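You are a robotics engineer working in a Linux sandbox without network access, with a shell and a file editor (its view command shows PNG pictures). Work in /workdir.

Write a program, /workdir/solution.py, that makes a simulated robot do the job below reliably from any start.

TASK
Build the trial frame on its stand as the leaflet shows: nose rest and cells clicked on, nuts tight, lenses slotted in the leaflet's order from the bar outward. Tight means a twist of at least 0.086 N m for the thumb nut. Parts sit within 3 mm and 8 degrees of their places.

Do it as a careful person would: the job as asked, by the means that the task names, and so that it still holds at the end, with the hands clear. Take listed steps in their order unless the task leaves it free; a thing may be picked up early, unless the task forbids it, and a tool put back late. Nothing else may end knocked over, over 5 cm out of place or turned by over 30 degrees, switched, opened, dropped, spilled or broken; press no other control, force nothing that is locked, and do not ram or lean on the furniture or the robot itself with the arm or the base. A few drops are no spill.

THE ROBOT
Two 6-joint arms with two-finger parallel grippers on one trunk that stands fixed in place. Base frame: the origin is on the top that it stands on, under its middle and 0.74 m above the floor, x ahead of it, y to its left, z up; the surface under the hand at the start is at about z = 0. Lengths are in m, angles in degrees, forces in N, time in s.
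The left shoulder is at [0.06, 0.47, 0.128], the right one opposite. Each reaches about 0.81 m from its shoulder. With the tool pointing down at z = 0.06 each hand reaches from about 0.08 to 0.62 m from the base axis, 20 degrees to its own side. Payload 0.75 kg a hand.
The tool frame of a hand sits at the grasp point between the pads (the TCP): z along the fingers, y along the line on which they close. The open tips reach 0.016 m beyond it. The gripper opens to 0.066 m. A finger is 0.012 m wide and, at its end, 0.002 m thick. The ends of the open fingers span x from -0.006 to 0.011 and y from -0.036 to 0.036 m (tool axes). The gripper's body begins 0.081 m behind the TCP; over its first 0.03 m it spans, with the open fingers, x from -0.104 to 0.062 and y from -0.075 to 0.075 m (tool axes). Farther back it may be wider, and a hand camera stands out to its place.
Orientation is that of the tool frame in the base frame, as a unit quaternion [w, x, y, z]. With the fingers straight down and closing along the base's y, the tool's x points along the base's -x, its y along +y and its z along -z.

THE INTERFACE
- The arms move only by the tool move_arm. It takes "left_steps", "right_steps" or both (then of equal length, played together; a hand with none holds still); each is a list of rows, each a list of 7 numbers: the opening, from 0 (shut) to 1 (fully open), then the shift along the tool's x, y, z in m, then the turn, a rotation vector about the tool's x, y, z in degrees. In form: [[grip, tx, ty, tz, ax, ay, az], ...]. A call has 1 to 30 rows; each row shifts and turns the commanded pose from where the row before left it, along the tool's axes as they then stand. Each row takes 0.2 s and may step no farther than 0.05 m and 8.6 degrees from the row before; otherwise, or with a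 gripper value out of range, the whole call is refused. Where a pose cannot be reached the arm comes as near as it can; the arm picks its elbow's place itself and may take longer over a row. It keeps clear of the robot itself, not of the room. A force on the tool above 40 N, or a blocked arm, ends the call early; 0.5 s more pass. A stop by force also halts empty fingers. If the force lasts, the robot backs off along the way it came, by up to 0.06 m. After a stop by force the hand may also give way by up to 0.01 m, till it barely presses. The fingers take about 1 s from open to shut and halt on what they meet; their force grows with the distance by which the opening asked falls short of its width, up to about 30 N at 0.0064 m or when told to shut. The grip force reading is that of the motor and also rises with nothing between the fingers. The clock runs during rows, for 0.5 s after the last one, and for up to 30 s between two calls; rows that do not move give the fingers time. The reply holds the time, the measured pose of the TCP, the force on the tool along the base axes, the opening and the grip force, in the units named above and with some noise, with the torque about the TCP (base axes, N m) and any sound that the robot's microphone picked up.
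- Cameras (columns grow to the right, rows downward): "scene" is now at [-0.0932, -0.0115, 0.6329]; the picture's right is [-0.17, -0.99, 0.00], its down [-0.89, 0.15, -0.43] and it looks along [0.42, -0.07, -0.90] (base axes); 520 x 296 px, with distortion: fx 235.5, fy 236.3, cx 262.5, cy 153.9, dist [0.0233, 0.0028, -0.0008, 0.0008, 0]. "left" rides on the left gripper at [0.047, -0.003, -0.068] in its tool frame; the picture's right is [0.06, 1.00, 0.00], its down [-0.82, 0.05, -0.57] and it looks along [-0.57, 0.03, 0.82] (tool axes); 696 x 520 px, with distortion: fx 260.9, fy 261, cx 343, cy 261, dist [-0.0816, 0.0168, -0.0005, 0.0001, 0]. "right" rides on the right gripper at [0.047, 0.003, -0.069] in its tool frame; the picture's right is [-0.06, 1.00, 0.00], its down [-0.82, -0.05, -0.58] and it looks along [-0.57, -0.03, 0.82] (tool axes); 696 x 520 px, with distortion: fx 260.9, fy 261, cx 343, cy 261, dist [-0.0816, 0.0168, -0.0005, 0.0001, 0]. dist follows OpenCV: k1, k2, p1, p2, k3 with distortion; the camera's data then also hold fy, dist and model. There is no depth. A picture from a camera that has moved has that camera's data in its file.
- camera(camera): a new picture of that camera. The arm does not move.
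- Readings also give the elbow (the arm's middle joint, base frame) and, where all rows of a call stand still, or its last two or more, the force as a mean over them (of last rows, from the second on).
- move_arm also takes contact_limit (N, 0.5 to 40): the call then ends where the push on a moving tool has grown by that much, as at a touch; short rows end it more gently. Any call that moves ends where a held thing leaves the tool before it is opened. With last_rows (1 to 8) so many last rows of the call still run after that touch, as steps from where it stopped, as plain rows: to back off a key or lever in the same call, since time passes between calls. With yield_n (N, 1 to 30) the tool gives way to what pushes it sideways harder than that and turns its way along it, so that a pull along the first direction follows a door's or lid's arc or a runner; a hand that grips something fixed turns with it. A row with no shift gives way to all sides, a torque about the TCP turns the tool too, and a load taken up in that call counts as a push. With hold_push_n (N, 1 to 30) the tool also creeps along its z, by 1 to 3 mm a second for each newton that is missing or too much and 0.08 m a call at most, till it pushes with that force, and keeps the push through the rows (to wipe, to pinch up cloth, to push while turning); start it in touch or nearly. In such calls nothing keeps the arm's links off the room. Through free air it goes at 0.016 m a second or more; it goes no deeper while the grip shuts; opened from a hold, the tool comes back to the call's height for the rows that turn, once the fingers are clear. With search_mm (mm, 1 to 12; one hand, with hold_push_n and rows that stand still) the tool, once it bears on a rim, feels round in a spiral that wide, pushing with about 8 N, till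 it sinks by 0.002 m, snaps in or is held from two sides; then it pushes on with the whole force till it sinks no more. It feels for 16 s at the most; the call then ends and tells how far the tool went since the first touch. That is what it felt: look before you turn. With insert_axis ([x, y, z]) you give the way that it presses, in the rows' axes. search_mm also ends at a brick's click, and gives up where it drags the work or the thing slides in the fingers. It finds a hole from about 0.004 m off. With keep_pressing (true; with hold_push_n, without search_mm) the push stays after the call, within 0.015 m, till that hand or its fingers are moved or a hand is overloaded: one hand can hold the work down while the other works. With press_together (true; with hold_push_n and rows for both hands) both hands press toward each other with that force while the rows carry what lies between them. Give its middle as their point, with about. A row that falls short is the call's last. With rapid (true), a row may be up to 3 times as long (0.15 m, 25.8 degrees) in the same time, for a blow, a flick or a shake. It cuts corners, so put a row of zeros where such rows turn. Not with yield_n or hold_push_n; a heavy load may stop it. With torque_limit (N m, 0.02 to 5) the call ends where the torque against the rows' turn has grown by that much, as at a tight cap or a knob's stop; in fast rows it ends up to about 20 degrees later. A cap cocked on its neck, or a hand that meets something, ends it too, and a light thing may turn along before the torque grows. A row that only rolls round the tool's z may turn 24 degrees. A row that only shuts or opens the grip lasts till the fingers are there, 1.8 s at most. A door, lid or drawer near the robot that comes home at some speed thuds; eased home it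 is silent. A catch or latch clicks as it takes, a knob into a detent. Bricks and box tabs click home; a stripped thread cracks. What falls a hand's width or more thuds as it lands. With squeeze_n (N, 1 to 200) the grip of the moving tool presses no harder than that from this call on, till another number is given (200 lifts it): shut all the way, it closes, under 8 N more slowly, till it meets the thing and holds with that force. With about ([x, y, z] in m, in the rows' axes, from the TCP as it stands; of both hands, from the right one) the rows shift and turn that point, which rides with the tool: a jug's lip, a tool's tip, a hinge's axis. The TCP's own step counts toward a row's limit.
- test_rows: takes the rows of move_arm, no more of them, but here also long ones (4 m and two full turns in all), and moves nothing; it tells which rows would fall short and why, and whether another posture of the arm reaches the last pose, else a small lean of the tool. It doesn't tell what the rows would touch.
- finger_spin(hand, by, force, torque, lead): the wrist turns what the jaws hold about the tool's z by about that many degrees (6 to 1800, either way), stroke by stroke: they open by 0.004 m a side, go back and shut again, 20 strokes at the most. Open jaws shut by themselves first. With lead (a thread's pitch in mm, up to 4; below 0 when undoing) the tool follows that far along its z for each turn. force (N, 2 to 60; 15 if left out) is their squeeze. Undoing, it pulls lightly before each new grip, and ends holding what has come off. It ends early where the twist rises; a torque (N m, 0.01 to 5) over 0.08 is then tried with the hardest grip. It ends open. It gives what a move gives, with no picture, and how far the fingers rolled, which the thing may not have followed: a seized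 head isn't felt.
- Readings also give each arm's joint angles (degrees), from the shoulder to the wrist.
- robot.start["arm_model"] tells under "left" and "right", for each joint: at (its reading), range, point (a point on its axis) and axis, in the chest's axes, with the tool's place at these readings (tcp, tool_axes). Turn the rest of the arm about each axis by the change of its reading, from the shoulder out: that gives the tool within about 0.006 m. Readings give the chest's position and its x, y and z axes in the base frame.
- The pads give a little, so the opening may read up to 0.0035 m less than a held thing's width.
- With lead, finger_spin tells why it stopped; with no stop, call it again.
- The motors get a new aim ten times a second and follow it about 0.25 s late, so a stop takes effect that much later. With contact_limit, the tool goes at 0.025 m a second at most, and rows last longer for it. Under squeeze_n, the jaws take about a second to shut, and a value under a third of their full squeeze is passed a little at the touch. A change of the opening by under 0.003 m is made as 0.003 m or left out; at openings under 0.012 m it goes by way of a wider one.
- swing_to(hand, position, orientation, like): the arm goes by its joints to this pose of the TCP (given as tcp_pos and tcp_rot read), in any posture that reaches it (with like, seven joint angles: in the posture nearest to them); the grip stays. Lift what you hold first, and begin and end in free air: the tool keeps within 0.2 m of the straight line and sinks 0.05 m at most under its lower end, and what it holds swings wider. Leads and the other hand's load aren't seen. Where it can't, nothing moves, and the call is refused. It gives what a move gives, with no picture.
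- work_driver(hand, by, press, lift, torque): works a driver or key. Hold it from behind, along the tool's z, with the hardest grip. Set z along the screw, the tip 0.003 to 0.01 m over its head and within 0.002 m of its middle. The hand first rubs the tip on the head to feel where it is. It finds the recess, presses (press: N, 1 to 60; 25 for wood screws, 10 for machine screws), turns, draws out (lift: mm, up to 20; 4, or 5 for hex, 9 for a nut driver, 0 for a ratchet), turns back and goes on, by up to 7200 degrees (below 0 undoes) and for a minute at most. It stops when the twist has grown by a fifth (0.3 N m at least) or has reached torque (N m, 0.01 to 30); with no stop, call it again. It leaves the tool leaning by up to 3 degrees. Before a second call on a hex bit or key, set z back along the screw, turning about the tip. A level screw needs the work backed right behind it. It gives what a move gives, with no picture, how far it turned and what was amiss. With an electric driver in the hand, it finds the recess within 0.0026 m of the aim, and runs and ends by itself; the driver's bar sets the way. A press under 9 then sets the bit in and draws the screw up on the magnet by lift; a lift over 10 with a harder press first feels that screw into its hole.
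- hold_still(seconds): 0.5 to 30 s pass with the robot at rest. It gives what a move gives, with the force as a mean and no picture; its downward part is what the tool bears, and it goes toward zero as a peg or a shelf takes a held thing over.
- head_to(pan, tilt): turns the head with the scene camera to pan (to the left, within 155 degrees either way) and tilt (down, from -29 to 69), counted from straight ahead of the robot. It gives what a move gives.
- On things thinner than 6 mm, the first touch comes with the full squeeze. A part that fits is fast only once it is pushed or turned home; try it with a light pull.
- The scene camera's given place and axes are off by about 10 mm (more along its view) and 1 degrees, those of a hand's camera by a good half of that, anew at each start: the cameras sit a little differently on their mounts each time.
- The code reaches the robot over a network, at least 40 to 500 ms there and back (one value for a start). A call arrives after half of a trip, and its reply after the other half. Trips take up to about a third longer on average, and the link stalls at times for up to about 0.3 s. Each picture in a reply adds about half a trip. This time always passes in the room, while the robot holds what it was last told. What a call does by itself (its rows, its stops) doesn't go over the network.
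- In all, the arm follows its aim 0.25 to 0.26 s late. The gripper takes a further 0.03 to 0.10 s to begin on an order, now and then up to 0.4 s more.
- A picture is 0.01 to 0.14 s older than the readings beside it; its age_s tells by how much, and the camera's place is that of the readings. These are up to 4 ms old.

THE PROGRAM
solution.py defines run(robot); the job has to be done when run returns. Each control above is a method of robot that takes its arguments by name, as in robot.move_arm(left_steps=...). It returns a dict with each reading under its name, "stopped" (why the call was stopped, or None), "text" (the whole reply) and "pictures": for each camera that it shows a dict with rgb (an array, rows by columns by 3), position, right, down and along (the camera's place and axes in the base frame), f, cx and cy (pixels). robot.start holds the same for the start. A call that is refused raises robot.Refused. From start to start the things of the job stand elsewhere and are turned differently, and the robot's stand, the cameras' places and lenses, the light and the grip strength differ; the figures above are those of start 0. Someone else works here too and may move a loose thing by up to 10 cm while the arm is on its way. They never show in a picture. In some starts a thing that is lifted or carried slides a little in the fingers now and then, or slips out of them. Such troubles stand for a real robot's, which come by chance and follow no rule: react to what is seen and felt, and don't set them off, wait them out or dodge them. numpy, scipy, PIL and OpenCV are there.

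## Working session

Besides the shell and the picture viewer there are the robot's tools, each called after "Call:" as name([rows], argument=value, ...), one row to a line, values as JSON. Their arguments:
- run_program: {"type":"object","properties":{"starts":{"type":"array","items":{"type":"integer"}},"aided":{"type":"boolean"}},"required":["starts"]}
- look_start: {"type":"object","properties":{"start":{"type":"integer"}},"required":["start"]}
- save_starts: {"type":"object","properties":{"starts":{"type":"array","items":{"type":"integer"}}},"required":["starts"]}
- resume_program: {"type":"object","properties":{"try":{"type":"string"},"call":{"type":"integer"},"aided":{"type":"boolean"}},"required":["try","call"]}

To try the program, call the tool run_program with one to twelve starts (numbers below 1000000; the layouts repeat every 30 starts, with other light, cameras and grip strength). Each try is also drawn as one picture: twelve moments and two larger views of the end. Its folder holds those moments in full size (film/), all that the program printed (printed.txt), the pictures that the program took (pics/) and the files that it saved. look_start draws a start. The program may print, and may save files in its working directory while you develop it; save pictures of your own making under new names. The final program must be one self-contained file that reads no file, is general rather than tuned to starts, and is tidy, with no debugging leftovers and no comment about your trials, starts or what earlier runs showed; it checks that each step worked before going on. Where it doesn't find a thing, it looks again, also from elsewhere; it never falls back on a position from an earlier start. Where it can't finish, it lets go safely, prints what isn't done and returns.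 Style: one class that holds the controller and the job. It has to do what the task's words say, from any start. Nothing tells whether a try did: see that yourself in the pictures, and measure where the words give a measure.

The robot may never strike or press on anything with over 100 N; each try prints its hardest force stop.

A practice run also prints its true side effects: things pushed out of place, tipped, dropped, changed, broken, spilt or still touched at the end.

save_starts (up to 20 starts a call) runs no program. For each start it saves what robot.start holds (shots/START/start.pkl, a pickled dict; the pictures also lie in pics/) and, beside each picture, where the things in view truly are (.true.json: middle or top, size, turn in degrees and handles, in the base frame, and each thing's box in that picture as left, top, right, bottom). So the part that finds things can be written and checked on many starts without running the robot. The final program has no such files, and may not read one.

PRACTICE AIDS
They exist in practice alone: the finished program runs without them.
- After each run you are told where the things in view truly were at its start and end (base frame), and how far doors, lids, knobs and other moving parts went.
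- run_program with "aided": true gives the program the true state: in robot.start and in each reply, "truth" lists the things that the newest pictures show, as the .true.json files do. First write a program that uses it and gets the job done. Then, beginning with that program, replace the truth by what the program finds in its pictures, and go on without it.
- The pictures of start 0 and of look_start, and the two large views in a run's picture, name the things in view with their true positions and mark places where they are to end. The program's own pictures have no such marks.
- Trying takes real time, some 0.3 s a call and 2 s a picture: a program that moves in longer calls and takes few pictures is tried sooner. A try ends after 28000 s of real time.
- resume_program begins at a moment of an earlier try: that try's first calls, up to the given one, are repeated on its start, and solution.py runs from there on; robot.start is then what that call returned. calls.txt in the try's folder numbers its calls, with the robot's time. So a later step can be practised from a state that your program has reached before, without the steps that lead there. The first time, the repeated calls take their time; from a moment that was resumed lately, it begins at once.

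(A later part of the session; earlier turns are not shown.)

```bash
cd /workdir && cat src/a_geom.py src/b_models.py
```

```text
import functools
import heapq
import itertools
import math
from types import SimpleNamespace

import cv2
import numpy as np
from scipy.spatial import ConvexHull
from scipy.spatial.transform import Rotation


class Node(SimpleNamespace):
    """A record that equals only itself: an arm, a camera, a thing or a grasp."""
    __eq__, __ne__, __hash__ = object.__eq__, object.__ne__, object.__hash__


# ---------------------------------------------------------------------------
# Rigid motions. Lengths are in millimetres and angles in degrees throughout.
# ---------------------------------------------------------------------------

EX, EY, EZ = np.eye(3)
RAD = math.pi / 180


def unit(v):
    v = np.asarray(v, float)
    return v / np.maximum(np.linalg.norm(v, axis=-1, keepdims=True), 1e-12)


def rot(v):
    """Rotation matrix of a rotation vector."""
    return cv2.Rodrigues(np.asarray(v, float) * RAD)[0]


def rotvec(matrix):
    return Rotation.from_matrix(matrix[:3, :3]).as_rotvec(degrees=True)


def pose(p=(0, 0, 0), turn=(0, 0, 0)):
    """4 x 4 pose from a position and a rotation vector or matrix."""
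    out = np.eye(4)
    out[:3, :3] = rot(turn) if np.ndim(turn) == 1 else turn
    out[:3, 3] = p
    return out


def inv(a):
    return pose(-a[:3, :3].T @ a[:3, 3], a[:3, :3].T)


def carry(a, points):
    return np.asarray(points, float) @ a[:3, :3].T + a[:3, 3]


def twist(a):
    """Shift and rotation vector of a pose, as six numbers."""
    return np.r_[a[:3, 3], rotvec(a)]


def nudge(a, step):
    """A pose shifted and turned about its own origin, along the outer axes."""
    return pose(a[:3, 3] + step[:3], rot(step[3:]) @ a[:3, :3])


def stepped(a, step):
    """A pose shifted and turned along its own axes."""
    return a @ pose(step[:3], step[3:])


def gap(a, b):
    """The step that nudges pose b onto pose a."""
    return np.r_[a[:3, 3] - b[:3, 3], rotvec(a[:3, :3] @ b[:3, :3].T)]


def adjoint(a):
    """Carries a small motion (shift, turn) from the frame a into the frame that a is given in."""
    out = np.zeros((6, 6))
    out[:3, :3] = out[3:, 3:] = a[:3, :3]
    x, y, z = a[:3, 3] * RAD
    out[:3, 3:] = np.array([[0, -z, y], [z, 0, -x], [-y, x, 0]]) @ a[:3, :3]
    return out


def scatter(frame, spread):
    """Covariance of small motions that have these spreads along and about the axes of a frame."""
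    moves = adjoint(frame) * spread
    return moves @ moves.T


def lifted(a, dz):
    return pose((0, 0, dz)) @ a


def yaw_of(a):
    return math.degrees(math.atan2(a[1, 0], a[0, 0]))


def angle_between(a, b):
    return math.degrees(math.acos(np.clip(unit(a) @ unit(b), -1, 1)))


def wrap(angle):
    return (angle + 180) % 360 - 180


# ---------------------------------------------------------------------------
# Shapes: unions of convex solids, with sample points along their edges.
# ---------------------------------------------------------------------------

def box(x, y, z):
    return np.array(list(itertools.product(x, y, z)), float)


def prism(outline, span, axis=2):
    """Convex outline drawn out along an axis; the outline keeps the other axes' order."""
    return np.vstack([np.insert(np.asarray(outline, float), axis, s, axis=1) for s in span])


def circle(radius, centre=(0, 0), count=24):
    a = np.arange(count) * 2 * math.pi / count
    return np.c_[np.cos(a), np.sin(a)] * radius + centre


def ring(inner, outer, span, axis=2, centre=(0, 0), count=24):
    a, b = circle(inner, centre, count), circle(outer, centre, count)
    return [prism([a[i - 1], a[i], b[i], b[i - 1]], span, axis) for i in range(count)]


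def plate(half_x, half_y, radius, height):
    corners = box((radius - half_x, half_x - radius), (radius - half_y, half_y - radius), (0,))
    return prism(np.vstack([circle(radius, c[:2], 16) for c in corners]), (0, height))


def mirrored(solids, axis=0):
    flip = np.ones(3)
    flip[axis] = -1
    return list(solids) + [s * flip for s in solids]


def make_shape(parts):
    """A rigid thing made of convex solids, given as {material: [corner points, ...]}."""
    solids = [s for group in parts.values() for s in group]
    hulls = [ConvexHull(s) for s in solids]
    faces = [np.unique(h.equations.round(6) + 0.0, axis=0) for h in hulls]
    planes = np.zeros((len(faces), max(map(len, faces)), 4))
    planes[:, :, 3] = -1e6
    for k, f in enumerate(faces):
        planes[k, :len(f)] = f
    corners = np.vstack(solids)
    middle = (corners.min(0) + corners.max(0)) / 2
    shape = SimpleNamespace(
        solids=solids, planes=planes, middle=middle, radius=np.linalg.norm(corners - middle, axis=1).max(),
        low=np.array([s.min(0) for s in solids]), high=np.array([s.max(0) for s in solids]),
        hull=corners[ConvexHull(corners).vertices])
    sample_edges(shape, hulls, [m for m, group in parts.items() for _ in group])
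    shape.cloud = shape.point[np.unique((shape.point / 1.5).round(), axis=0, return_index=True)[1]]
    return shape


def sample_edges(shape, hulls, materials, spacing=0.8):
    """Give a shape points along its open edges, each with its tangent and its two faces' normals."""
    rows = []
    for hull, material in zip(hulls, materials):
        for f, (corners, others) in enumerate(zip(hull.simplices, hull.neighbors)):
            for k, g in enumerate(others):
                n1, n2 = hull.equations[f, :3], hull.equations[g, :3]
                if g < f or n1 @ n2 > 0.9999:
                    continue
                a, b = hull.points[np.delete(corners, k)]
                length = np.linalg.norm(b - a)
                count = max(1, round(length / spacing))
                same = np.r_[(b - a) / length, n1, n2, length / count, MATERIALS.index(material)]
                rows.append(np.c_[a + np.outer(np.arange(count) + 0.5, b - a) / count, np.tile(same, (count, 1))])
    point, tangent, n1, n2, rest = np.hsplit(np.vstack(rows), (3, 6, 9, 12))
    cosine = np.sum(n1 * n2, 1, keepdims=True)
    # Directions that lead away from the edge along each of its two faces.
    t1, t2 = unit(n1 * cosine - n2), unit(n2 * cosine - n1)
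    open1 = depth_in(shape, point + 0.03 * n1 + 0.15 * t1) <= 0
    open2 = depth_in(shape, point + 0.03 * n2 + 0.15 * t2) <= 0
    crease = (depth_in(shape, point + 0.1 * (n1 + n2)) > 0) & (open1 ^ open2)
    keep = (open1 & open2) | crease
    n1 = np.where((crease & open2)[:, None], n2, n1)
    n2 = np.where(crease[:, None], n1, n2)
    shape.point, shape.tangent, shape.n1, shape.n2 = point[keep], tangent[keep], n1[keep], n2[keep]
    shape.inward, shape.smooth = unit(t1 + t2)[keep], (~crease & (cosine[:, 0] > 0.9))[keep]
    shape.length, shape.material = rest[keep, 0], rest[keep, 1].astype(int)
    shape.rank = np.arange(keep.sum()) * 0.6180339887 % 1


def depth_in(shape, points, reach=0.0):
    """How far each point is inside a shape (negative outside, down to -reach)."""
    out = np.full(len(points), -reach - 1e-6)
    near = np.flatnonzero(np.all((points > shape.low.min(0) - reach) & (points < shape.high.max(0) + reach), 1))
    p = points[near, None]
    i, k = np.nonzero(np.all((p > shape.low - reach) & (p < shape.high + reach), 2))
    planes = shape.planes[k]
    inside = -(np.einsum('nfk,nk->nf', planes[:, :, :3], points[near[i]]) + planes[:, :, 3]).max(1)
    np.maximum.at(out, near[i], inside)
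    return out


def hidden_by(shape, eye, points):
    """Which of the points a shape hides from the eye."""
    hidden = np.zeros(len(points), bool)
    far = np.linalg.norm(points - eye, axis=1)
    ray = (points - eye) / far[:, None]
    centre = (shape.low + shape.high) / 2 - eye
    radius = np.linalg.norm(shape.high - shape.low, axis=1) / 2
    along = ray @ centre.T
    i, k = np.nonzero((np.sum(centre ** 2, 1) - along ** 2 < radius ** 2) & (along - radius < far[:, None]))
    slope = np.einsum('nfk,nk->nf', shape.planes[k, :, :3], ray[i])
    slope[np.abs(slope) < 1e-9] = 1e-9
    cross = -(shape.planes @ np.r_[eye, 1] + 0.05)[k] / slope
    enter = np.where(slope < 0, cross, 0).max(1)
    leave = np.where(slope > 0, cross, np.inf).min(1)
    hidden[i[(enter < leave) & (enter < far[i] - 0.3)]] = True
    return hidden


def resting_pose(shape, up):
    """The pose of a shape that lies on the level z = 0 with one of its directions up, over the origin."""
    axis = np.cross(up, EZ)
    turn = rot((unit(axis) if axis.any() else EX) * angle_between(up, EZ))
    lowest = ((shape.hull - shape.middle) @ turn.T)[:, 2].min()
    return pose((0, 0, -lowest), turn) @ pose(-shape.middle)


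MATERIALS = ['steel', 'teal', 'wood', 'dark', 'orange', 'brass', 'pale',
             'red', 'blue', 'yellow', 'green', 'white', 'black']


# ---------------------------------------------------------------------------
# The things of the job. In each, x runs along the bar, z is up and the front
# is toward -y, as they stand in the finished frame.
# ---------------------------------------------------------------------------

PLATE_TOP = 8


def moved(solids, by):
    return [s + np.array(by, float) for s in solids]


def wall(span, foot, top, heights, axis=0):
    """A wall drawn out along an axis that narrows from its foot to its top."""
    low, knee, high = heights
    return prism([(foot[0], low), (foot[1], low), (foot[1], knee), (top[1], high),
                  (top[0], high), (foot[0], knee)], span, axis)


def stand_solids():
    side = wall((60.3, 78.3), (5.5, 8.4), (6.6, 8.4), (64, 70, 72))
    front = [box((60.3, 81.6), (-8.4, 8.4), (8, 64)), *mirrored([side], 1),
             wall((-8.4, 8.4), (78.7, 81.6), (79.7, 81.6), (64, 70, 72), 1)]
    rear = [box((-7.8, 7.8), (-4.9, 4.9), (8, 76.3)),
            *mirrored([wall((-4.9, 4.9), (5.2, 7.8), (6.1, 7.8), (76.3, 80.5, 82.3), 1)])]
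    return {'teal': [plate(91.7, 79.7, 9.8, 8)]
            + mirrored(moved(front, (0, -30, 0)) + moved(rear, (70, 50, 0)))}


def parts_board_solids():
    posts = [box((48.2, 61.8), (y - 4.7, y + 4.7), (8, 70)) for y in (12, 78)]
    posts.append(box((60.2, 71.8), (-76.7, -67.3), (8, 54.3)))
    posts += [prism(circle(1.7, (2, y), 8), (8, 12)) for y in (-75, -35)]
    rest = [box((-7.9, 7.9), (75.1, 84.9), (8, 42)), *mirrored([box((5.6, 7.9), (75.1, 84.9), (42, 48))]),
            prism(circle(5.9), (8, 43)), prism(circle(1.7, count=8), (43, 46.5))]
    return {'wood': [plate(99.8, 99.8, 7.7, 8)],
            'steel': posts + moved(rest, (-42, -65, 0)) + moved(rest, (-80, -65, 0))}


def lens_board_solids():
    holder = mirrored([box((-21.5, 21.5), (2.7, 4.9), (8, 24.2))], 1)
    holder += mirrored([box((20.3, 21.5), (-2.7, 2.7), (8, 24.2))])
    rest = [box((-4.8, 4.8), (-8.4, 8.4), (8, 20)), *mirrored([box((-4.8, 4.8), (6, 8.4), (20, 24))], 1)]
    holders = [s for x in (-62, 0, 62) for y in (-8, -68) for s in moved(holder, (x, y, 0))]
    return {'wood': [plate(99.8, 99.8, 7.7, 8)], 'steel': holders + mirrored(moved(rest, (55, 62, 0)))}


def bar_solids():
    stud = np.vstack([prism(circle(1.9, (70, 0), 16), (0, 8.8)), prism(circle(0.6, (70, 0), 16), (11,))])
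    ribs = [box((x - 0.4, x + 0.4), (-4.8, 4.8), (0, 2.2)) for x in (7.9, 21.8, 42)]
    return {'dark': [box((-77.8, 77.8), (-4.9, 4.9), (-11.8, 0))], 'steel': mirrored([stud] + ribs)}


def clip_solids(half):
    return [box((-half, half), (-8.35, 8.35), (0, 4)), *mirrored([box((-half, half), (5.5, 8.35), (-11, 0))], 1)]


def cell_solids():
    jaw = [box((19.9, 22.9), (-31.3, -9), (-45, -33.1))]
    floor = [box((-8.2, 8.2), (-31.3, -9), (-58, -55.2))]
    for y in (-8.9, -15.9, -22.9, -29.9):
        jaw.append(wall((15.5, 19.9), (y - 1.4, y + 1.4), (y - 0.2, y + 0.2), (-45, -33.5, -31.2)))
        floor.append(wall((-6.6, 6.6), (y - 1.4, y + 1.4), (y - 0.2, y + 0.2), (-55.2, -53, -50.5)))
    hoop = ring(17, 23.3, (-9, -5.7), 1, (0, -35.7)) + [box((-7.8, 7.8), (-9, -5.7), (-14.5, -9))]
    return {'steel': clip_solids(7.8) + hoop + mirrored(jaw) + floor}


def nose_rest_solids():
    pad = carry(pose((5.85, 0, -33.3), (0, -30, 0)), box((-1.3, 1.3), (6.3, 19.6), (-7.6, 7.6)))
    return {'orange': clip_solids(5.9) + [prism(circle(5.15), (4, 11.8))],
            'steel': [box((-2.9, 2.9), (6, 9.3), (-27, -8.6))], 'pale': mirrored([pad])}


def side_arm_solids():
    hook = carry(pose((0, 115.3, -9), (-46.5, 0, 0)), box((-2.85, 2.85), (-23, 23), (-3.8, 3.8)))
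    return {'steel': ring(2.8, 6.5, (0, 3), count=16) + [box((-2.4, 2.4), (5, 23.5), (0, 3))],
            'dark': [box((-4.4, 4.4), (22.6, 99), (0.2, 9.6)), hook]}


def nut_solids():
    return {'brass': ring(2.35, 7.8, (3, 12)) + ring(2.35, 5.5, (0, 3))}


def lens_solids(colour):
    return {colour: ring(13.6, 18.85, (-1.35, 1.35), 1, count=32) + [box((-6.7, 6.7), (-1.35, 1.35), (17, 40.6))]}


def finger_solids():
    """The finger on the +y side of a shut hand, in the tool's frame."""
    def piece(*outline):
        return np.array([(x, y, z) for x, z in outline for y in (
            0.111 * (16 - z) - 0.33, np.interp(z, (-42, -35.5, 16), (25.5, 21.7, 1.7)))])

    bulge = [(19.43 + 7.75 * math.cos(a * RAD), -49.63 + 7.75 * math.sin(a * RAD))
             for a in (45, 25, 5, -15, -35, -55, -72)]
    front, back = [(8.23, 16), (11.93, -1), (19.42, -35.5)], [(-1.47, 16), (-7.97, -1), (-21.1, -35.5)]
    hole = [(2.07, -1), (8.58, -35.5), (9.89, -42.4), (18.86, -51.9), (20.2, -52.6), (17.63, -54.7),
            (-18.45, -54.7), (-11.1, -35.5)]
    neck, heel, toe = (18.9, -38), (-19.5, -58.1), (18.85, -58.1)
    return [piece(*front[:2], *back[:2]), piece(*front[1:], *hole[:2]), piece(front[2], neck, *hole[1:3]),
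            piece(neck, *bulge[:4], *hole[2:4]), piece(*bulge[3:], toe, *hole[3:5]), piece(toe, *hole[4:6]),
            piece(toe, heel, *hole[5:7]), piece(*back[1:], hole[0], hole[7]),
            piece(back[2], (-26.1, -48.6), (-26.9, -52), (-26.7, -54.6), heel, *hole[6:]),
            box((-19.5, 18.85), (7.9, 25.5), (-70.15, -58.1))]
```

```bash
cd /workdir && cat src/c_vision.py src/d_arms.py
```

```text
# ---------------------------------------------------------------------------
# Pictures, and the fitting of shapes to the edges seen in them.
# ---------------------------------------------------------------------------

# Direction of each paint in the plane of log colour ratios, the leeway of that
# direction, and the least and most strength of the colour.
PAINTS = {'teal': (161, 14, 0.22, 9), 'wood': (9, 14, 0.16, 0.85), 'orange': (-7, 12, 0.6, 9),
          'brass': (16, 7, 0.72, 9), 'red': (-25, 16, 0.35, 9), 'blue': (186, 13, 0.3, 9),
          'yellow': (16, 9, 0.72, 9), 'green': (110, 38, 0.17, 9)}


def ramp(x, low, high):
    return np.clip((x - low) / (high - low), 0, 1)


def colour_ratios(image):
    r, g, b = np.moveaxis(np.log(image + 8), -1, 0)
    return r - b, g - (r + b) / 2


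def grey_level(rgb):
    """The colour that the grey bench top has in a picture."""
    pixels = cv2.resize(np.float32(rgb), None, fx=0.25, fy=0.25, interpolation=cv2.INTER_AREA).reshape(-1, 3)
    warm, green = colour_ratios(pixels)
    lit, middle = pixels.mean(1) > 60, (0.0, 0.04)
    for reach in (0.25, 0.15, 0.08):
        near = lit & (np.hypot(warm - middle[0], green - middle[1]) < reach)
        if near.sum() < 50:
            return np.full(3, 140.0)
        middle = np.median(warm[near]), np.median(green[near])
    return np.median(pixels[near], 0)


def make_view(picture, white):
    """A picture of a hand camera, with the maps that the fitting needs."""
    raw = cv2.GaussianBlur(np.float32(picture['rgb']), (0, 0), 0.6)
    image = raw * np.float32(130 / white)
    grey = image.mean(2, keepdims=True)
    vivid = grey + 1.6 * (image - grey)
    warm, green = colour_ratios(image)
    return SimpleNamespace(
        focal=np.array([picture['f'], picture.get('fy', picture['f'])]),
        centre=np.array([picture['cx'], picture['cy']]), dist=np.array(picture.get('dist', np.zeros(5)), float),
        size=np.array(image.shape[1::-1]), grey=grey[..., 0], paints={}, pose=np.eye(4),
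        slope_x=cv2.Scharr(vivid, -1, 1, 0, scale=1 / 32), slope_y=cv2.Scharr(vivid, -1, 0, 1, scale=1 / 32),
        hue=np.degrees(np.arctan2(green, warm)), strength=np.hypot(warm, green),
        glare=ramp(raw[..., 0], 238, 250) * ramp(raw[..., 1], 205, 230), clear=np.ones(raw.shape[:2], np.float32))


def paint(view, name):
    """For each pixel, how well it agrees with a material (0 to 1)."""
    if name not in view.paints:
        if name in PAINTS:
            hue, leeway, least, most = PAINTS[name]
            out = (ramp(np.abs(wrap(view.hue - hue)), 1.5 * leeway, 0.7 * leeway)
                   * ramp(view.strength, 0.6 * least, 1.2 * least) * ramp(view.strength, 1.2 * most, 0.9 * most))
        elif name in ('dark', 'black'):
            out = ramp(view.grey, 105, 65) * ramp(view.strength, 0.6, 0.35)
        elif name in ('pale', 'white'):
            out = ramp(view.grey, 50, 90) * ramp(view.strength, 0.42, 0.25)
        else:
            out = ramp(view.strength, 0.7, 0.3)
        view.paints[name] = np.float32(np.maximum(out, 0.8 * view.glare) if name in ('brass', 'steel') else out)
    return view.paints[name]


def project(view, points):
    """Pixels of points that are given in the camera's frame."""
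    z = np.maximum(points[..., 2], 5.0)
    x, y = np.clip(points[..., 0] / z, -3, 3), np.clip(points[..., 1] / z, -3, 3)
    k1, k2, p1, p2, k3 = view.dist
    r2 = x * x + y * y
    gain = 1 + r2 * (k1 + r2 * (k2 + r2 * k3))
    return np.stack([x * gain + 2 * p1 * x * y + p2 * (r2 + 2 * x * x),
                     y * gain + 2 * p2 * x * y + p1 * (r2 + 2 * y * y)], -1) * view.focal + view.centre


def pixels_of(view, points):
    """Pixels of points that are given in the room's frame."""
    return project(view, carry(inv(view.pose), points))


def sample(image, pixels):
    """Values of a map at pixels; they are zero beyond its border."""
    if pixels.size == 0:
        return np.zeros(pixels.shape[:-1] + image.shape[2:], np.float32)
    flat = np.ascontiguousarray(pixels, np.float32).reshape(-1, pixels.shape[-2], 2)
    return cv2.remap(image, flat, None, cv2.INTER_LINEAR).reshape(pixels.shape[:-1] + image.shape[2:])


def mask_out(view, solids):
    """Mark as not clear the picture's border and what convex solids (in the camera's frame) cover."""
    mask = np.ones(view.grey.shape, np.uint8)
    mask[1:-1, 1:-1] = 0
    for corners in solids:
        points = np.vstack([t * corners[:, None] + (1 - t) * corners for t in (0.25, 0.5)]).reshape(-1, 3)
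        points = points[points[:, 2] > 5]
        if len(points) > 2:
            cv2.fillConvexPoly(mask, cv2.convexHull(project(view, points).round().astype(np.int32)), 1)
    view.clear = np.float32(1 - cv2.dilate(mask, np.ones((5, 5))))


def outline(view, shape, place, others=(), step=3.0):
    """The edge points of a shape that a view should show; all places are in the camera's frame."""
    eye = inv(place)[:3, 3]
    sight = eye - shape.point
    front1, front2 = np.sum(shape.n1 * sight, 1) > 0, np.sum(shape.n2 * sight, 1) > 0
    rim = front1 ^ front2
    k = np.flatnonzero(rim | (front1 & front2 & ~shape.smooth))
    seen = carry(place, shape.point[k])
    pixel = project(view, seen)
    along = (project(view, seen + 0.1 * shape.tangent[k] @ place[:3, :3].T) - pixel) * 10
    keep = ((shape.rank[k] < np.linalg.norm(along, axis=1) * shape.length[k] / step)
            & (sample(view.clear, pixel) > 0.5) & (seen[:, 2] > 15))
    for other, where in [(shape, place), *others]:
        back = inv(where)
        keep[keep] = ~hidden_by(other, back[:3, 3], carry(back, seen[keep]))
    k, seen, pixel = k[keep], seen[keep], pixel[keep]
    normal = unit(along[keep])[:, ::-1] * (1, -1)
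    inward = project(view, seen + 0.1 * shape.inward[k] @ place[:3, :3].T) - pixel
    normal *= np.where(np.sum(normal * inward, 1) > 0, -1, 1)[:, None]
    # How the points move across their edges when the shape moves along and about its own axes.
    slope = np.stack([np.sum((project(view, seen + 0.05 * axis) - pixel) * normal, 1) * 20
                      for axis in place[:3, :3].T], 1)
    return SimpleNamespace(pixel=pixel, normal=normal, rim=rim[k], material=shape.material[k], point=shape.point[k],
                           jacobian=np.c_[slope, np.cross(shape.point[k], slope) * RAD])


def find_edges(view, line, reach, count=5):
    """Look across each point of an outline for the strongest steps; gives their offsets and weights."""
    step = 0.5 if reach < 12 else 1.0
    s = np.arange(-reach - step, reach + 1.5 * step, step)
    n = np.float32(line.normal[:, None])
    at = line.pixel[:, None] + s[None, :, None] * n
    gx, gy = sample(view.slope_x, at), sample(view.slope_y, at)
    across = np.sum((gx * n[..., :1] + gy * n[..., 1:]) ** 2, 2)
    askew = np.sum(gx ** 2 + gy ** 2, 2) - across
    size = np.sqrt(across)
    left, mid, right, at = size[:, :-2], size[:, 1:-1], size[:, 2:], at[:, 1:-1]
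    contrast = np.sqrt(np.maximum(across - 2 * askew, 0))[:, 1:-1] / (sample(view.grey, at) + 50)
    weight = contrast ** 2 / (contrast ** 2 + 0.045 ** 2) * ((mid >= left) & (mid > right))
    weight *= sample(view.clear, at) > 0.5
    for m in np.unique(line.material):
        rows = line.material == m
        inner = sample(paint(view, MATERIALS[m]), at[rows] - 1.6 * n[rows])
        outer = sample(paint(view, MATERIALS[m]), at[rows] + 1.6 * n[rows])
        weight[rows] *= 0.08 + 0.92 * np.where(line.rim[rows, None], inner, np.sqrt(inner * outer))
    offset = s[1:-1] + step * np.clip((left - right) / (2 * (left + right - 2 * mid) - 1e-6), -0.5, 0.5)
    best = np.argsort(-weight, 1)[:, :count]
    return np.take_along_axis(offset, best, 1), np.take_along_axis(weight, best, 1)


def borne_out(offset, weight, shift, blur):
    """For each edge point, how well an edge in the picture bears it out (0 to 1)."""
    return (weight * np.exp(-0.5 * ((offset - shift[..., None]) / blur) ** 2)).max(-1)


def settle(offset, weight, jacobian, x, mean, stiffness, blurs):
    """Move x till the edge points lie on the edges found; gives x and the edges' information."""
    for blur in blurs:
        miss = offset - (jacobian @ x)[:, None]
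        share = weight * np.exp(-0.5 * (miss / blur) ** 2)
        share /= (share.sum(1, keepdims=True) + 0.15) * max(1.2, blur) ** 2
        information = jacobian.T @ (jacobian * share.sum(1)[:, None])
        force = jacobian.T @ np.sum(share * miss, 1) - stiffness @ (x - mean)
        x = x + np.linalg.solve(information + stiffness, force)
    return x, information


def align(sights, shape, prior, cov, leeway=12):
    """Fit a shape to the edges in one or more views, near a pose in the room with a covariance.

    Each sight is a view with the other shapes that may hide it there. The leeway bounds the search,
    in pixels. Gives the pose, the edges' information and pull there, and the share of them that was seen.
    """
    stiffness, place, reach = np.linalg.inv(cov), prior, None
    for turn in range(7):
        lines = [outline(view, shape, inv(view.pose) @ place, others) for view, others in sights]
        jacobian = np.vstack([line.jacobian for line in lines])
        if len(jacobian) < 12:
            return SimpleNamespace(place=prior, support=0.0, count=0, reach=0)
        if reach is None:
            doubt = np.linalg.inv(stiffness + jacobian.T @ jacobian * 2 / (len(jacobian) * leeway ** 2))
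            widest = reach = np.clip(3 * np.sqrt(np.sum(jacobian @ doubt * jacobian, 1).mean()), 4, 45)
        found = [find_edges(view, line, reach) for (view, _), line in zip(sights, lines) if len(line.pixel)]
        offset, weight = (np.vstack(column) for column in zip(*found))
        mean, blurs = twist(inv(place) @ prior), np.geomspace(max(1.3, reach / 6), max(0.9, reach / 16), 6)
        starts = np.zeros((1, 6))
        if turn == 0 and reach > 5:
            starts = np.random.default_rng(0).normal(size=(int(40 * reach), 6)) @ np.linalg.cholesky(doubt).T
            starts[0] = 0
            few = slice(None, None, 1 + len(jacobian) // 120)
            scores = borne_out(offset[few], weight[few], starts @ jacobian[few].T, blurs[0]).sum(1)
            starts = starts[np.argsort(-scores)[:6]]
        fits = [settle(offset, weight, jacobian, x, mean, stiffness, blurs) for x in starts]
        scores = [borne_out(offset, weight, jacobian @ x, blurs[-1]).sum()
                  - 0.5 * (x - mean) @ stiffness @ (x - mean) for x, _ in fits]
        x, information = fits[int(np.argmax(scores))]
        place = stepped(place, x)
        if reach <= 4 and np.abs(jacobian @ x).mean() < 0.5:
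            break
        reach = max(4, reach / 3)
    seen = borne_out(offset, weight, jacobian @ x, 1.0)
    rim = np.concatenate([line.rim for line in lines])
    return SimpleNamespace(place=place, information=information, pull=stiffness @ (x - mean), lines=lines,
                           count=len(seen), seen=seen, reach=widest, prior=prior,
                           support=np.average(seen, weights=np.where(rim, 1, 0.4)))


def level_grid(xs, ys, z):
    return np.stack(np.broadcast_arrays(xs[None, :], ys[:, None], z), -1)


def peaks(score, count, apart):
    """Rows and columns of the highest spots of a map that lie some way apart."""
    top = score >= cv2.dilate(score, np.ones((2 * apart + 1,) * 2, np.uint8))
    rows, columns = np.nonzero(top & (score > 0))
    best = np.argsort(-score[rows, columns])[:count]
    return list(zip(rows[best], columns[best]))


def plate_spots(view, material, half, count):
    """Poses at which a flat rectangle of a material may lie on the bench."""
    cell = 4.0
    xs, ys = np.arange(-20, 620, cell), np.arange(-520, 520, cell)
    pixels = pixels_of(view, level_grid(xs, ys, 8))
    clear = sample(view.clear, pixels)
    evidence = sample(paint(view, material), pixels) * clear
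    near = np.arange(-42, 43) * cell
    yaws = np.arange(0, 90 if half[0] == half[1] else 180, 5)
    scores = []
    for yaw in yaws:
        out = (np.abs(level_grid(near, near, 0) @ rot((0, 0, yaw)))[..., :2] - half).max(-1)
        inside, around = np.float32(out < 0), np.float32((out > 2) & (out < 18))
        scores.append(cv2.filter2D(evidence - 0.35 * clear, -1, inside, borderType=cv2.BORDER_CONSTANT)
                      - 1.5 * cv2.filter2D(evidence, -1, around, borderType=cv2.BORDER_CONSTANT))
    score = np.max(scores, 0) * np.float32(cell ** 2 / (4 * half[0] * half[1])) - np.float32(0.12)
    return [pose((xs[c], ys[r], 0), (0, 0, yaws[np.argmax([s[r, c] for s in scores])]))
            for r, c in peaks(score, count, 25)]


def upright_support(fit):
    """The share of a plate's posts and holders that a fit bears out."""
    upright = np.concatenate([line.point[:, 2] > 12 for line in fit.lines])
    return fit.seen[upright].sum() / (upright.sum() + 20)


def edge_maps(view, known):
    """How strong the edges of a view are in eight directions, apart from those along known outlines."""
    mask = np.zeros(view.grey.shape, np.uint8)
    for line in known:
        mask[tuple(line.pixel.round().astype(int).T[::-1])] = 1
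    fresh = view.clear * (1 - 0.8 * cv2.dilate(mask, np.ones((3, 3))))
    xx, xy, yy = (np.sum(a * b, 2) / (view.grey + 50) ** 2 for a, b in (
        (view.slope_x, view.slope_x), (view.slope_x, view.slope_y), (view.slope_y, view.slope_y)))
    maps = []
    for k in range(8):
        c, s = math.cos(k * math.pi / 8), math.sin(k * math.pi / 8)
        contrast = np.maximum(5 * (c * c * xx + 2 * c * s * xy + s * s * yy) - 4 * (xx + yy), 0)
        maps.append(cv2.GaussianBlur(np.float32(contrast / (contrast + 0.06 ** 2) * fresh), (0, 0), 1.0))
    return maps


def top_outline(shape, rest, count):
    """Some of the level edges that a resting shape shows from above: points, inward directions, materials."""
    point, tangent, inward = carry(rest, shape.point), *(v @ rest[:3, :3].T for v in (shape.tangent, shape.inward))
    up1, up2 = shape.n1 @ rest[2, :3] > 0.05, shape.n2 @ rest[2, :3] > 0.05
    k = np.flatnonzero((up1 ^ up2) & (np.abs(tangent[:, 2]) < 0.6))
    k = k[~hidden_by(shape, carry(inv(rest), 3000 * EZ), shape.point[k])]
    k = k[np.argsort(shape.rank[k] / shape.length[k])[:count]]
    across = unit(np.cross(tangent[k], EZ))
    return point[k], across * np.where(np.sum(across * inward[k], 1) < 0, -1, 1)[:, None], shape.material[k]


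def sweep(views, edges, shape, rests, low, high, count):
    """The likeliest poses of a shape that lies on the bench or on a plate, between two corners."""
    cell, layer = 2.0, 4.0
    pad = int(shape.radius / cell) + 3
    xs, ys = (np.arange(a - pad * cell, b + pad * cell, cell) for a, b in zip(low, high))
    middle = np.r_[(low + high) / 2, 0]

    @functools.cache
    def seen_from(level):
        pixels = [pixels_of(view, level_grid(xs, ys, level * layer)) for view in views]
        return pixels, 255 / np.maximum(sum(sample(view.clear, p) for view, p in zip(views, pixels)), 1)

    @functools.cache
    def evidence(level, channel):
        (pixels, scale), total = seen_from(level), 0
        for view, maps, p in zip(views, edges, pixels):
            if isinstance(channel, str):
                total += sample(paint(view, channel) * view.clear, p)
            else:
                dx, dy = np.diff(pixels_of(view, [middle, middle + rot((0, 0, 22.5 * channel)) @ EY]), axis=0)[0]
                total += sample(maps[round(math.atan2(dx, -dy) * 8 / math.pi) % 8], p)
        return np.uint16(total * scale)

    def mean_over(points, channels):
        total = np.zeros((len(ys) - 2 * pad, len(xs) - 2 * pad), np.uint16)
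        for (x, y, level), channel in zip((points / (cell, cell, layer)).round().astype(int).tolist(), channels):
            total += evidence(level, channel)[pad + y:y - pad, pad + x:x - pad]
        return total * np.float32(1 / 255 / len(points))

    found = []
    for rest in rests:
        point, inward, material = top_outline(shape, rest, 70)
        for yaw, level in itertools.product(np.linspace(0, 360, int(1.3 * shape.radius), False), (0, PLATE_TOP)):
            turn = turn_z(yaw, (0, 0, level))
            at, towards = carry(turn, point), inward @ turn[:3, :3].T
            channels = np.round(np.arctan2(towards[:, 1], towards[:, 0]) * 8 / math.pi).astype(int) % 8
            score = (mean_over(at, channels.tolist())
                     * mean_over((at + 1.5 * towards)[::3], [MATERIALS[m] for m in material[::3]]))
            found += [(score[r, c], pose((xs[c + pad], ys[r + pad], 0)) @ turn @ rest) for r, c in peaks(score, 3, 5)]
    best = []
    for _, place in sorted(found, key=lambda f: -f[0]):
        near = [b for b in best if np.linalg.norm(carry(b, shape.middle) - carry(place, shape.middle)) < 12]
        if len(near) < 6 and all(np.linalg.norm(gap(b, place)[3:]) > 25 for b in near):
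            best.append(place)
        if len(best) == count:
            break
    return best


def merit(fit):
    """A fit's support, marked down where it rests on few edges."""
    return fit.support * fit.count / (fit.count + 15)
# ---------------------------------------------------------------------------
# The arms: six joints each, and the errors by which they differ from their readings.
# ---------------------------------------------------------------------------

SIDE = {'left': 1, 'right': -1}
UPPER, BEND, FORE, TOOL = 305.94, 11.25, 299.87, 199.82
LOWEST = np.array([-172, -100, 16, -150, 12, -172])
HIGHEST = np.array([172, 68, 172, 150, 123, 172])
PARKED = np.array([10.0, -25, 105, 0, 88, 0])
# Spread of: joint offsets, sag of shoulder and elbow, the base's pose, link lengths, the tool's pose.
ERROR_SPREAD = np.array([1, 1.5, 1.5, 2.5, 2.5, 2.5, 0.5, 0.5, 9, 9, 5, 0.5, 0.5, 0.5, 1.5, 1.5,
                         0.7, 0.7, 0.7, 0.2, 0.2, 0.2])
EXACT = np.zeros(len(ERROR_SPREAD))


def turn_y(angle, p=(0, 0, 0)):
    c, s = math.cos(angle * RAD), math.sin(angle * RAD)
    return np.array([[c, 0, s, p[0]], [0, 1, 0, p[1]], [-s, 0, c, p[2]], [0, 0, 0, 1]])


def turn_z(angle, p=(0, 0, 0)):
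    c, s = math.cos(angle * RAD), math.sin(angle * RAD)
    return np.array([[c, -s, 0, p[0]], [s, c, 0, p[1]], [0, 0, 1, p[2]], [0, 0, 0, 1]])


def leverage(q):
    """How gravity loads the shoulder and the elbow."""
    fore = math.sin((q[1] + q[2]) * RAD)
    return np.array([math.sin((q[1] + BEND) * RAD) + 0.6 * fore, fore]) - (1.0, 0.9)


def arm_base(hand, errors):
    return pose(errors[8:11] + (60, 470 * SIDE[hand], 128), errors[11:14])


def links(hand, q, errors=EXACT):
    """Frames of the six joints and of the tool."""
    q = q + errors[:6]
    q[1:3] += errors[6:8] * leverage(q)
    side, frames = -SIDE[hand], [arm_base(hand, errors)]
    for step in (turn_z(side * q[0]), turn_y(q[1] + BEND), turn_y(q[2] - BEND, (0, 0, UPPER + errors[14])),
                 turn_z(side * q[3], (0, 0, FORE + errors[15])), turn_y(q[4]), turn_z(side * q[5]),
                 pose(errors[16:19] + (0, 0, TOOL), errors[19:22])):
        frames.append(frames[-1] @ step)
    return frames[1:]


def joints_for(hand, tool, errors=EXACT):
    """Joint readings that put the tool there; out of reach, the elbow comes out straight."""
    flange = inv(arm_base(hand, errors)) @ tool @ inv(pose(errors[16:19] + (0, 0, TOOL), errors[19:22]))
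    x, y, z = flange[:3, 3]
    upper, fore = UPPER + errors[14], FORE + errors[15]
    elbow = math.acos(min(1, max(-1, (x * x + y * y + z * z - upper ** 2 - fore ** 2) / (2 * upper * fore))))
    lift = math.atan2(math.hypot(x, y), z) - math.atan2(fore * math.sin(elbow), upper + fore * math.cos(elbow))
    heading = math.atan2(y, x)
    w = (turn_z(heading / RAD) @ turn_y((lift + elbow) / RAD)).T @ flange
    side = -SIDE[hand]
    q = np.array([side * heading, lift, elbow, side * math.atan2(w[1, 2], w[0, 2]),
                  math.acos(min(1, max(-1, w[2, 2]))), side * math.atan2(w[2, 1], -w[2, 0])]) / RAD
    q[1:3] += (-BEND, BEND)
    q[1:3] -= errors[6:8] * leverage(q)
    return q - errors[:6]


def slack(q):
    """How far the joints are from their nearest limit."""
    return min((q - LOWEST).min(), (HIGHEST - q).min())


def error_jacobian(hand, q, errors):
    """The tool's motion, in the room's frame, for each of the arm's errors."""
    frames = links(hand, q, errors)
    moves = [adjoint(f) for f in frames]
    axes = np.array([m[:, 4] if k in (1, 2, 4) else -SIDE[hand] * m[:, 5] for k, m in enumerate(moves[:6])]).T
    return np.c_[axes, axes[:, 1:3] * leverage(q), adjoint(pose(frames[0][:3, 3])),
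                 moves[1][:, 2], moves[2][:, 2], moves[6]]


def tool_reading(reply, hand):
    w, x, y, z = reply[hand + '_tcp_rot']
    return pose(np.array(reply[hand + '_tcp_pos']) * 1000, Rotation.from_quat((x, y, z, w)).as_matrix())


def joint_reading(reply, hand):
    """The joints' angles, refined by the tool's pose, which is read more finely."""
    q = np.delete(reply[hand + '_joint angles'], 2)
    tool = links(hand, q)[-1]
    weight = np.array([1, 1, 1, 1.3, 1.3, 1.3])
    slope = (adjoint(pose(-tool[:3, 3])) @ error_jacobian(hand, q, EXACT)[:, :6]) * weight[:, None]
    miss = gap(tool_reading(reply, hand), tool) * weight
    return q + np.linalg.solve(slope.T @ slope + np.eye(6), slope.T @ miss)


def camera_reading(picture):
    axes = np.array([picture['right'], picture['down'], picture['along']], float).T
    return pose(np.array(picture['position']) * 1000, Rotation.from_matrix(axes).as_matrix())


def drag(q, way):
    """By how much each joint's aim has to lead it, against gravity and against friction along its way."""
    load = leverage(q)[0]
    sag = np.array([0, -1.1 - 0.8 * load, -0.33, 0.5 * math.sin(q[3] * RAD) * math.sin(q[4] * RAD),
                    -0.3 * math.sin((q[1] + q[2] + q[4]) * RAD), 0])
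    return sag + way * np.array([0.22, 0.92 + 0.3 * load, 0.48, 0.18, 0.25, 0.22])


def between(a, b, share):
    return nudge(a, gap(b, a) * share)


def pointing(direction, side):
    """Axes with z along a direction and x as nearly as may be toward a side."""
    z = unit(direction)
    y = unit(np.cross(z, side))
    return np.c_[np.cross(y, z), y, z]


FINGERS = finger_solids()
# For keeping clear of things: a finger as plain wedges, and the rail, wrist, bracket and camera of a hand.
FINGER = make_shape({'dark': [
    np.vstack([box((-2, 8.5), (0, 1.9), (16,)), box((-21.5, 19.5), (0, 22), (-35.5,))]),
    box((-27, 27), (0, 26), (-81, -35.5))]})
PALM = make_shape({'dark': [
    box((-22, 22), (-75, 75), (-103, -81)), prism(circle(38, count=8), (-235, -101)),
    box((-104, -20), (-24, 24), (-135, -81)), box((20, 62), (-16, 16), (-110, -62))]})
FINGER_ROOT = box((-21, 19), (8, 26), (-85, -68))
FOREARM = make_shape({'dark': [box((-35, 35), (-40, 40), (-310, 30))]})
PALM_CLOUD = PALM.cloud[np.unique((PALM.cloud / 9).round(), axis=0, return_index=True)[1]]
FINGER_CLOUD = FINGER.cloud[np.unique((FINGER.cloud / 3).round(), axis=0, return_index=True)[1]]


def both_fingers(points, opening):
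    points = points + (0, opening / 2, 0)
    return [points, points * (1, -1, 1)]


def hand_cloud(opening):
    return np.vstack([PALM_CLOUD, *both_fingers(FINGER_CLOUD, opening)])


def hand_hull(opening):
    return np.vstack([PALM.hull, *both_fingers(FINGER.hull, opening)])


def hand_clearance(points, narrow, wide, reach=6.0):
    """How far points (in the tool's frame) stay from a hand whose opening goes from narrow to wide.

    The palm is given 4 mm more room than the fingers.
    """
    if len(points) == 0:
        return reach
    folded, y = points.copy(), np.abs(points[:, 1])
    folded[:, 1] = np.minimum(y - narrow / 2, np.maximum(y - wide / 2, 1.0))
    return -max(depth_in(FINGER, folded, reach).max(), depth_in(PALM, points, reach + 4).max() + 4)


# Balls (x, y, z, radius) that cover a hand, for keeping it from the other arm and the room.
HAND_BALLS = np.array([(2, 18, -5, 26), (2, -18, -5, 26), (0, 32, -50, 36), (0, -32, -50, 36), (0, 48, -92, 36),
                       (0, -48, -92, 36), (-72, 0, -108, 46), (42, 0, -86, 34), (0, 0, -125, 48), (0, 0, -190, 48)])
MAST_BALLS = np.linspace((0, 0, 30, 50), (-60, 0, 630, 50), 12)
# The middle of what a hand's camera sees beside the fingers, as a direction in the tool's frame.
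SIGHT = np.array([-0.156, 0, 0.988])
DOWN = np.diag([-1.0, 1.0, -1.0])


def arm_balls(hand, q, errors):
    frames = links(hand, q, errors)
    shoulder, elbow, wrist = (frames[k][:3, 3] for k in (1, 2, 3))
    limbs = np.vstack([np.linspace(shoulder, elbow, 5), np.linspace(elbow, wrist, 7)[1:-1]])
    return np.vstack([np.c_[limbs, np.full(len(limbs), 50)],
                      np.c_[carry(frames[6], HAND_BALLS[:, :3]), HAND_BALLS[:, 3]]])


def ball_gap(a, b):
    return (np.linalg.norm(a[:, None, :3] - b[:, :3], axis=2) - a[:, 3:] - b[:, 3]).min()
```

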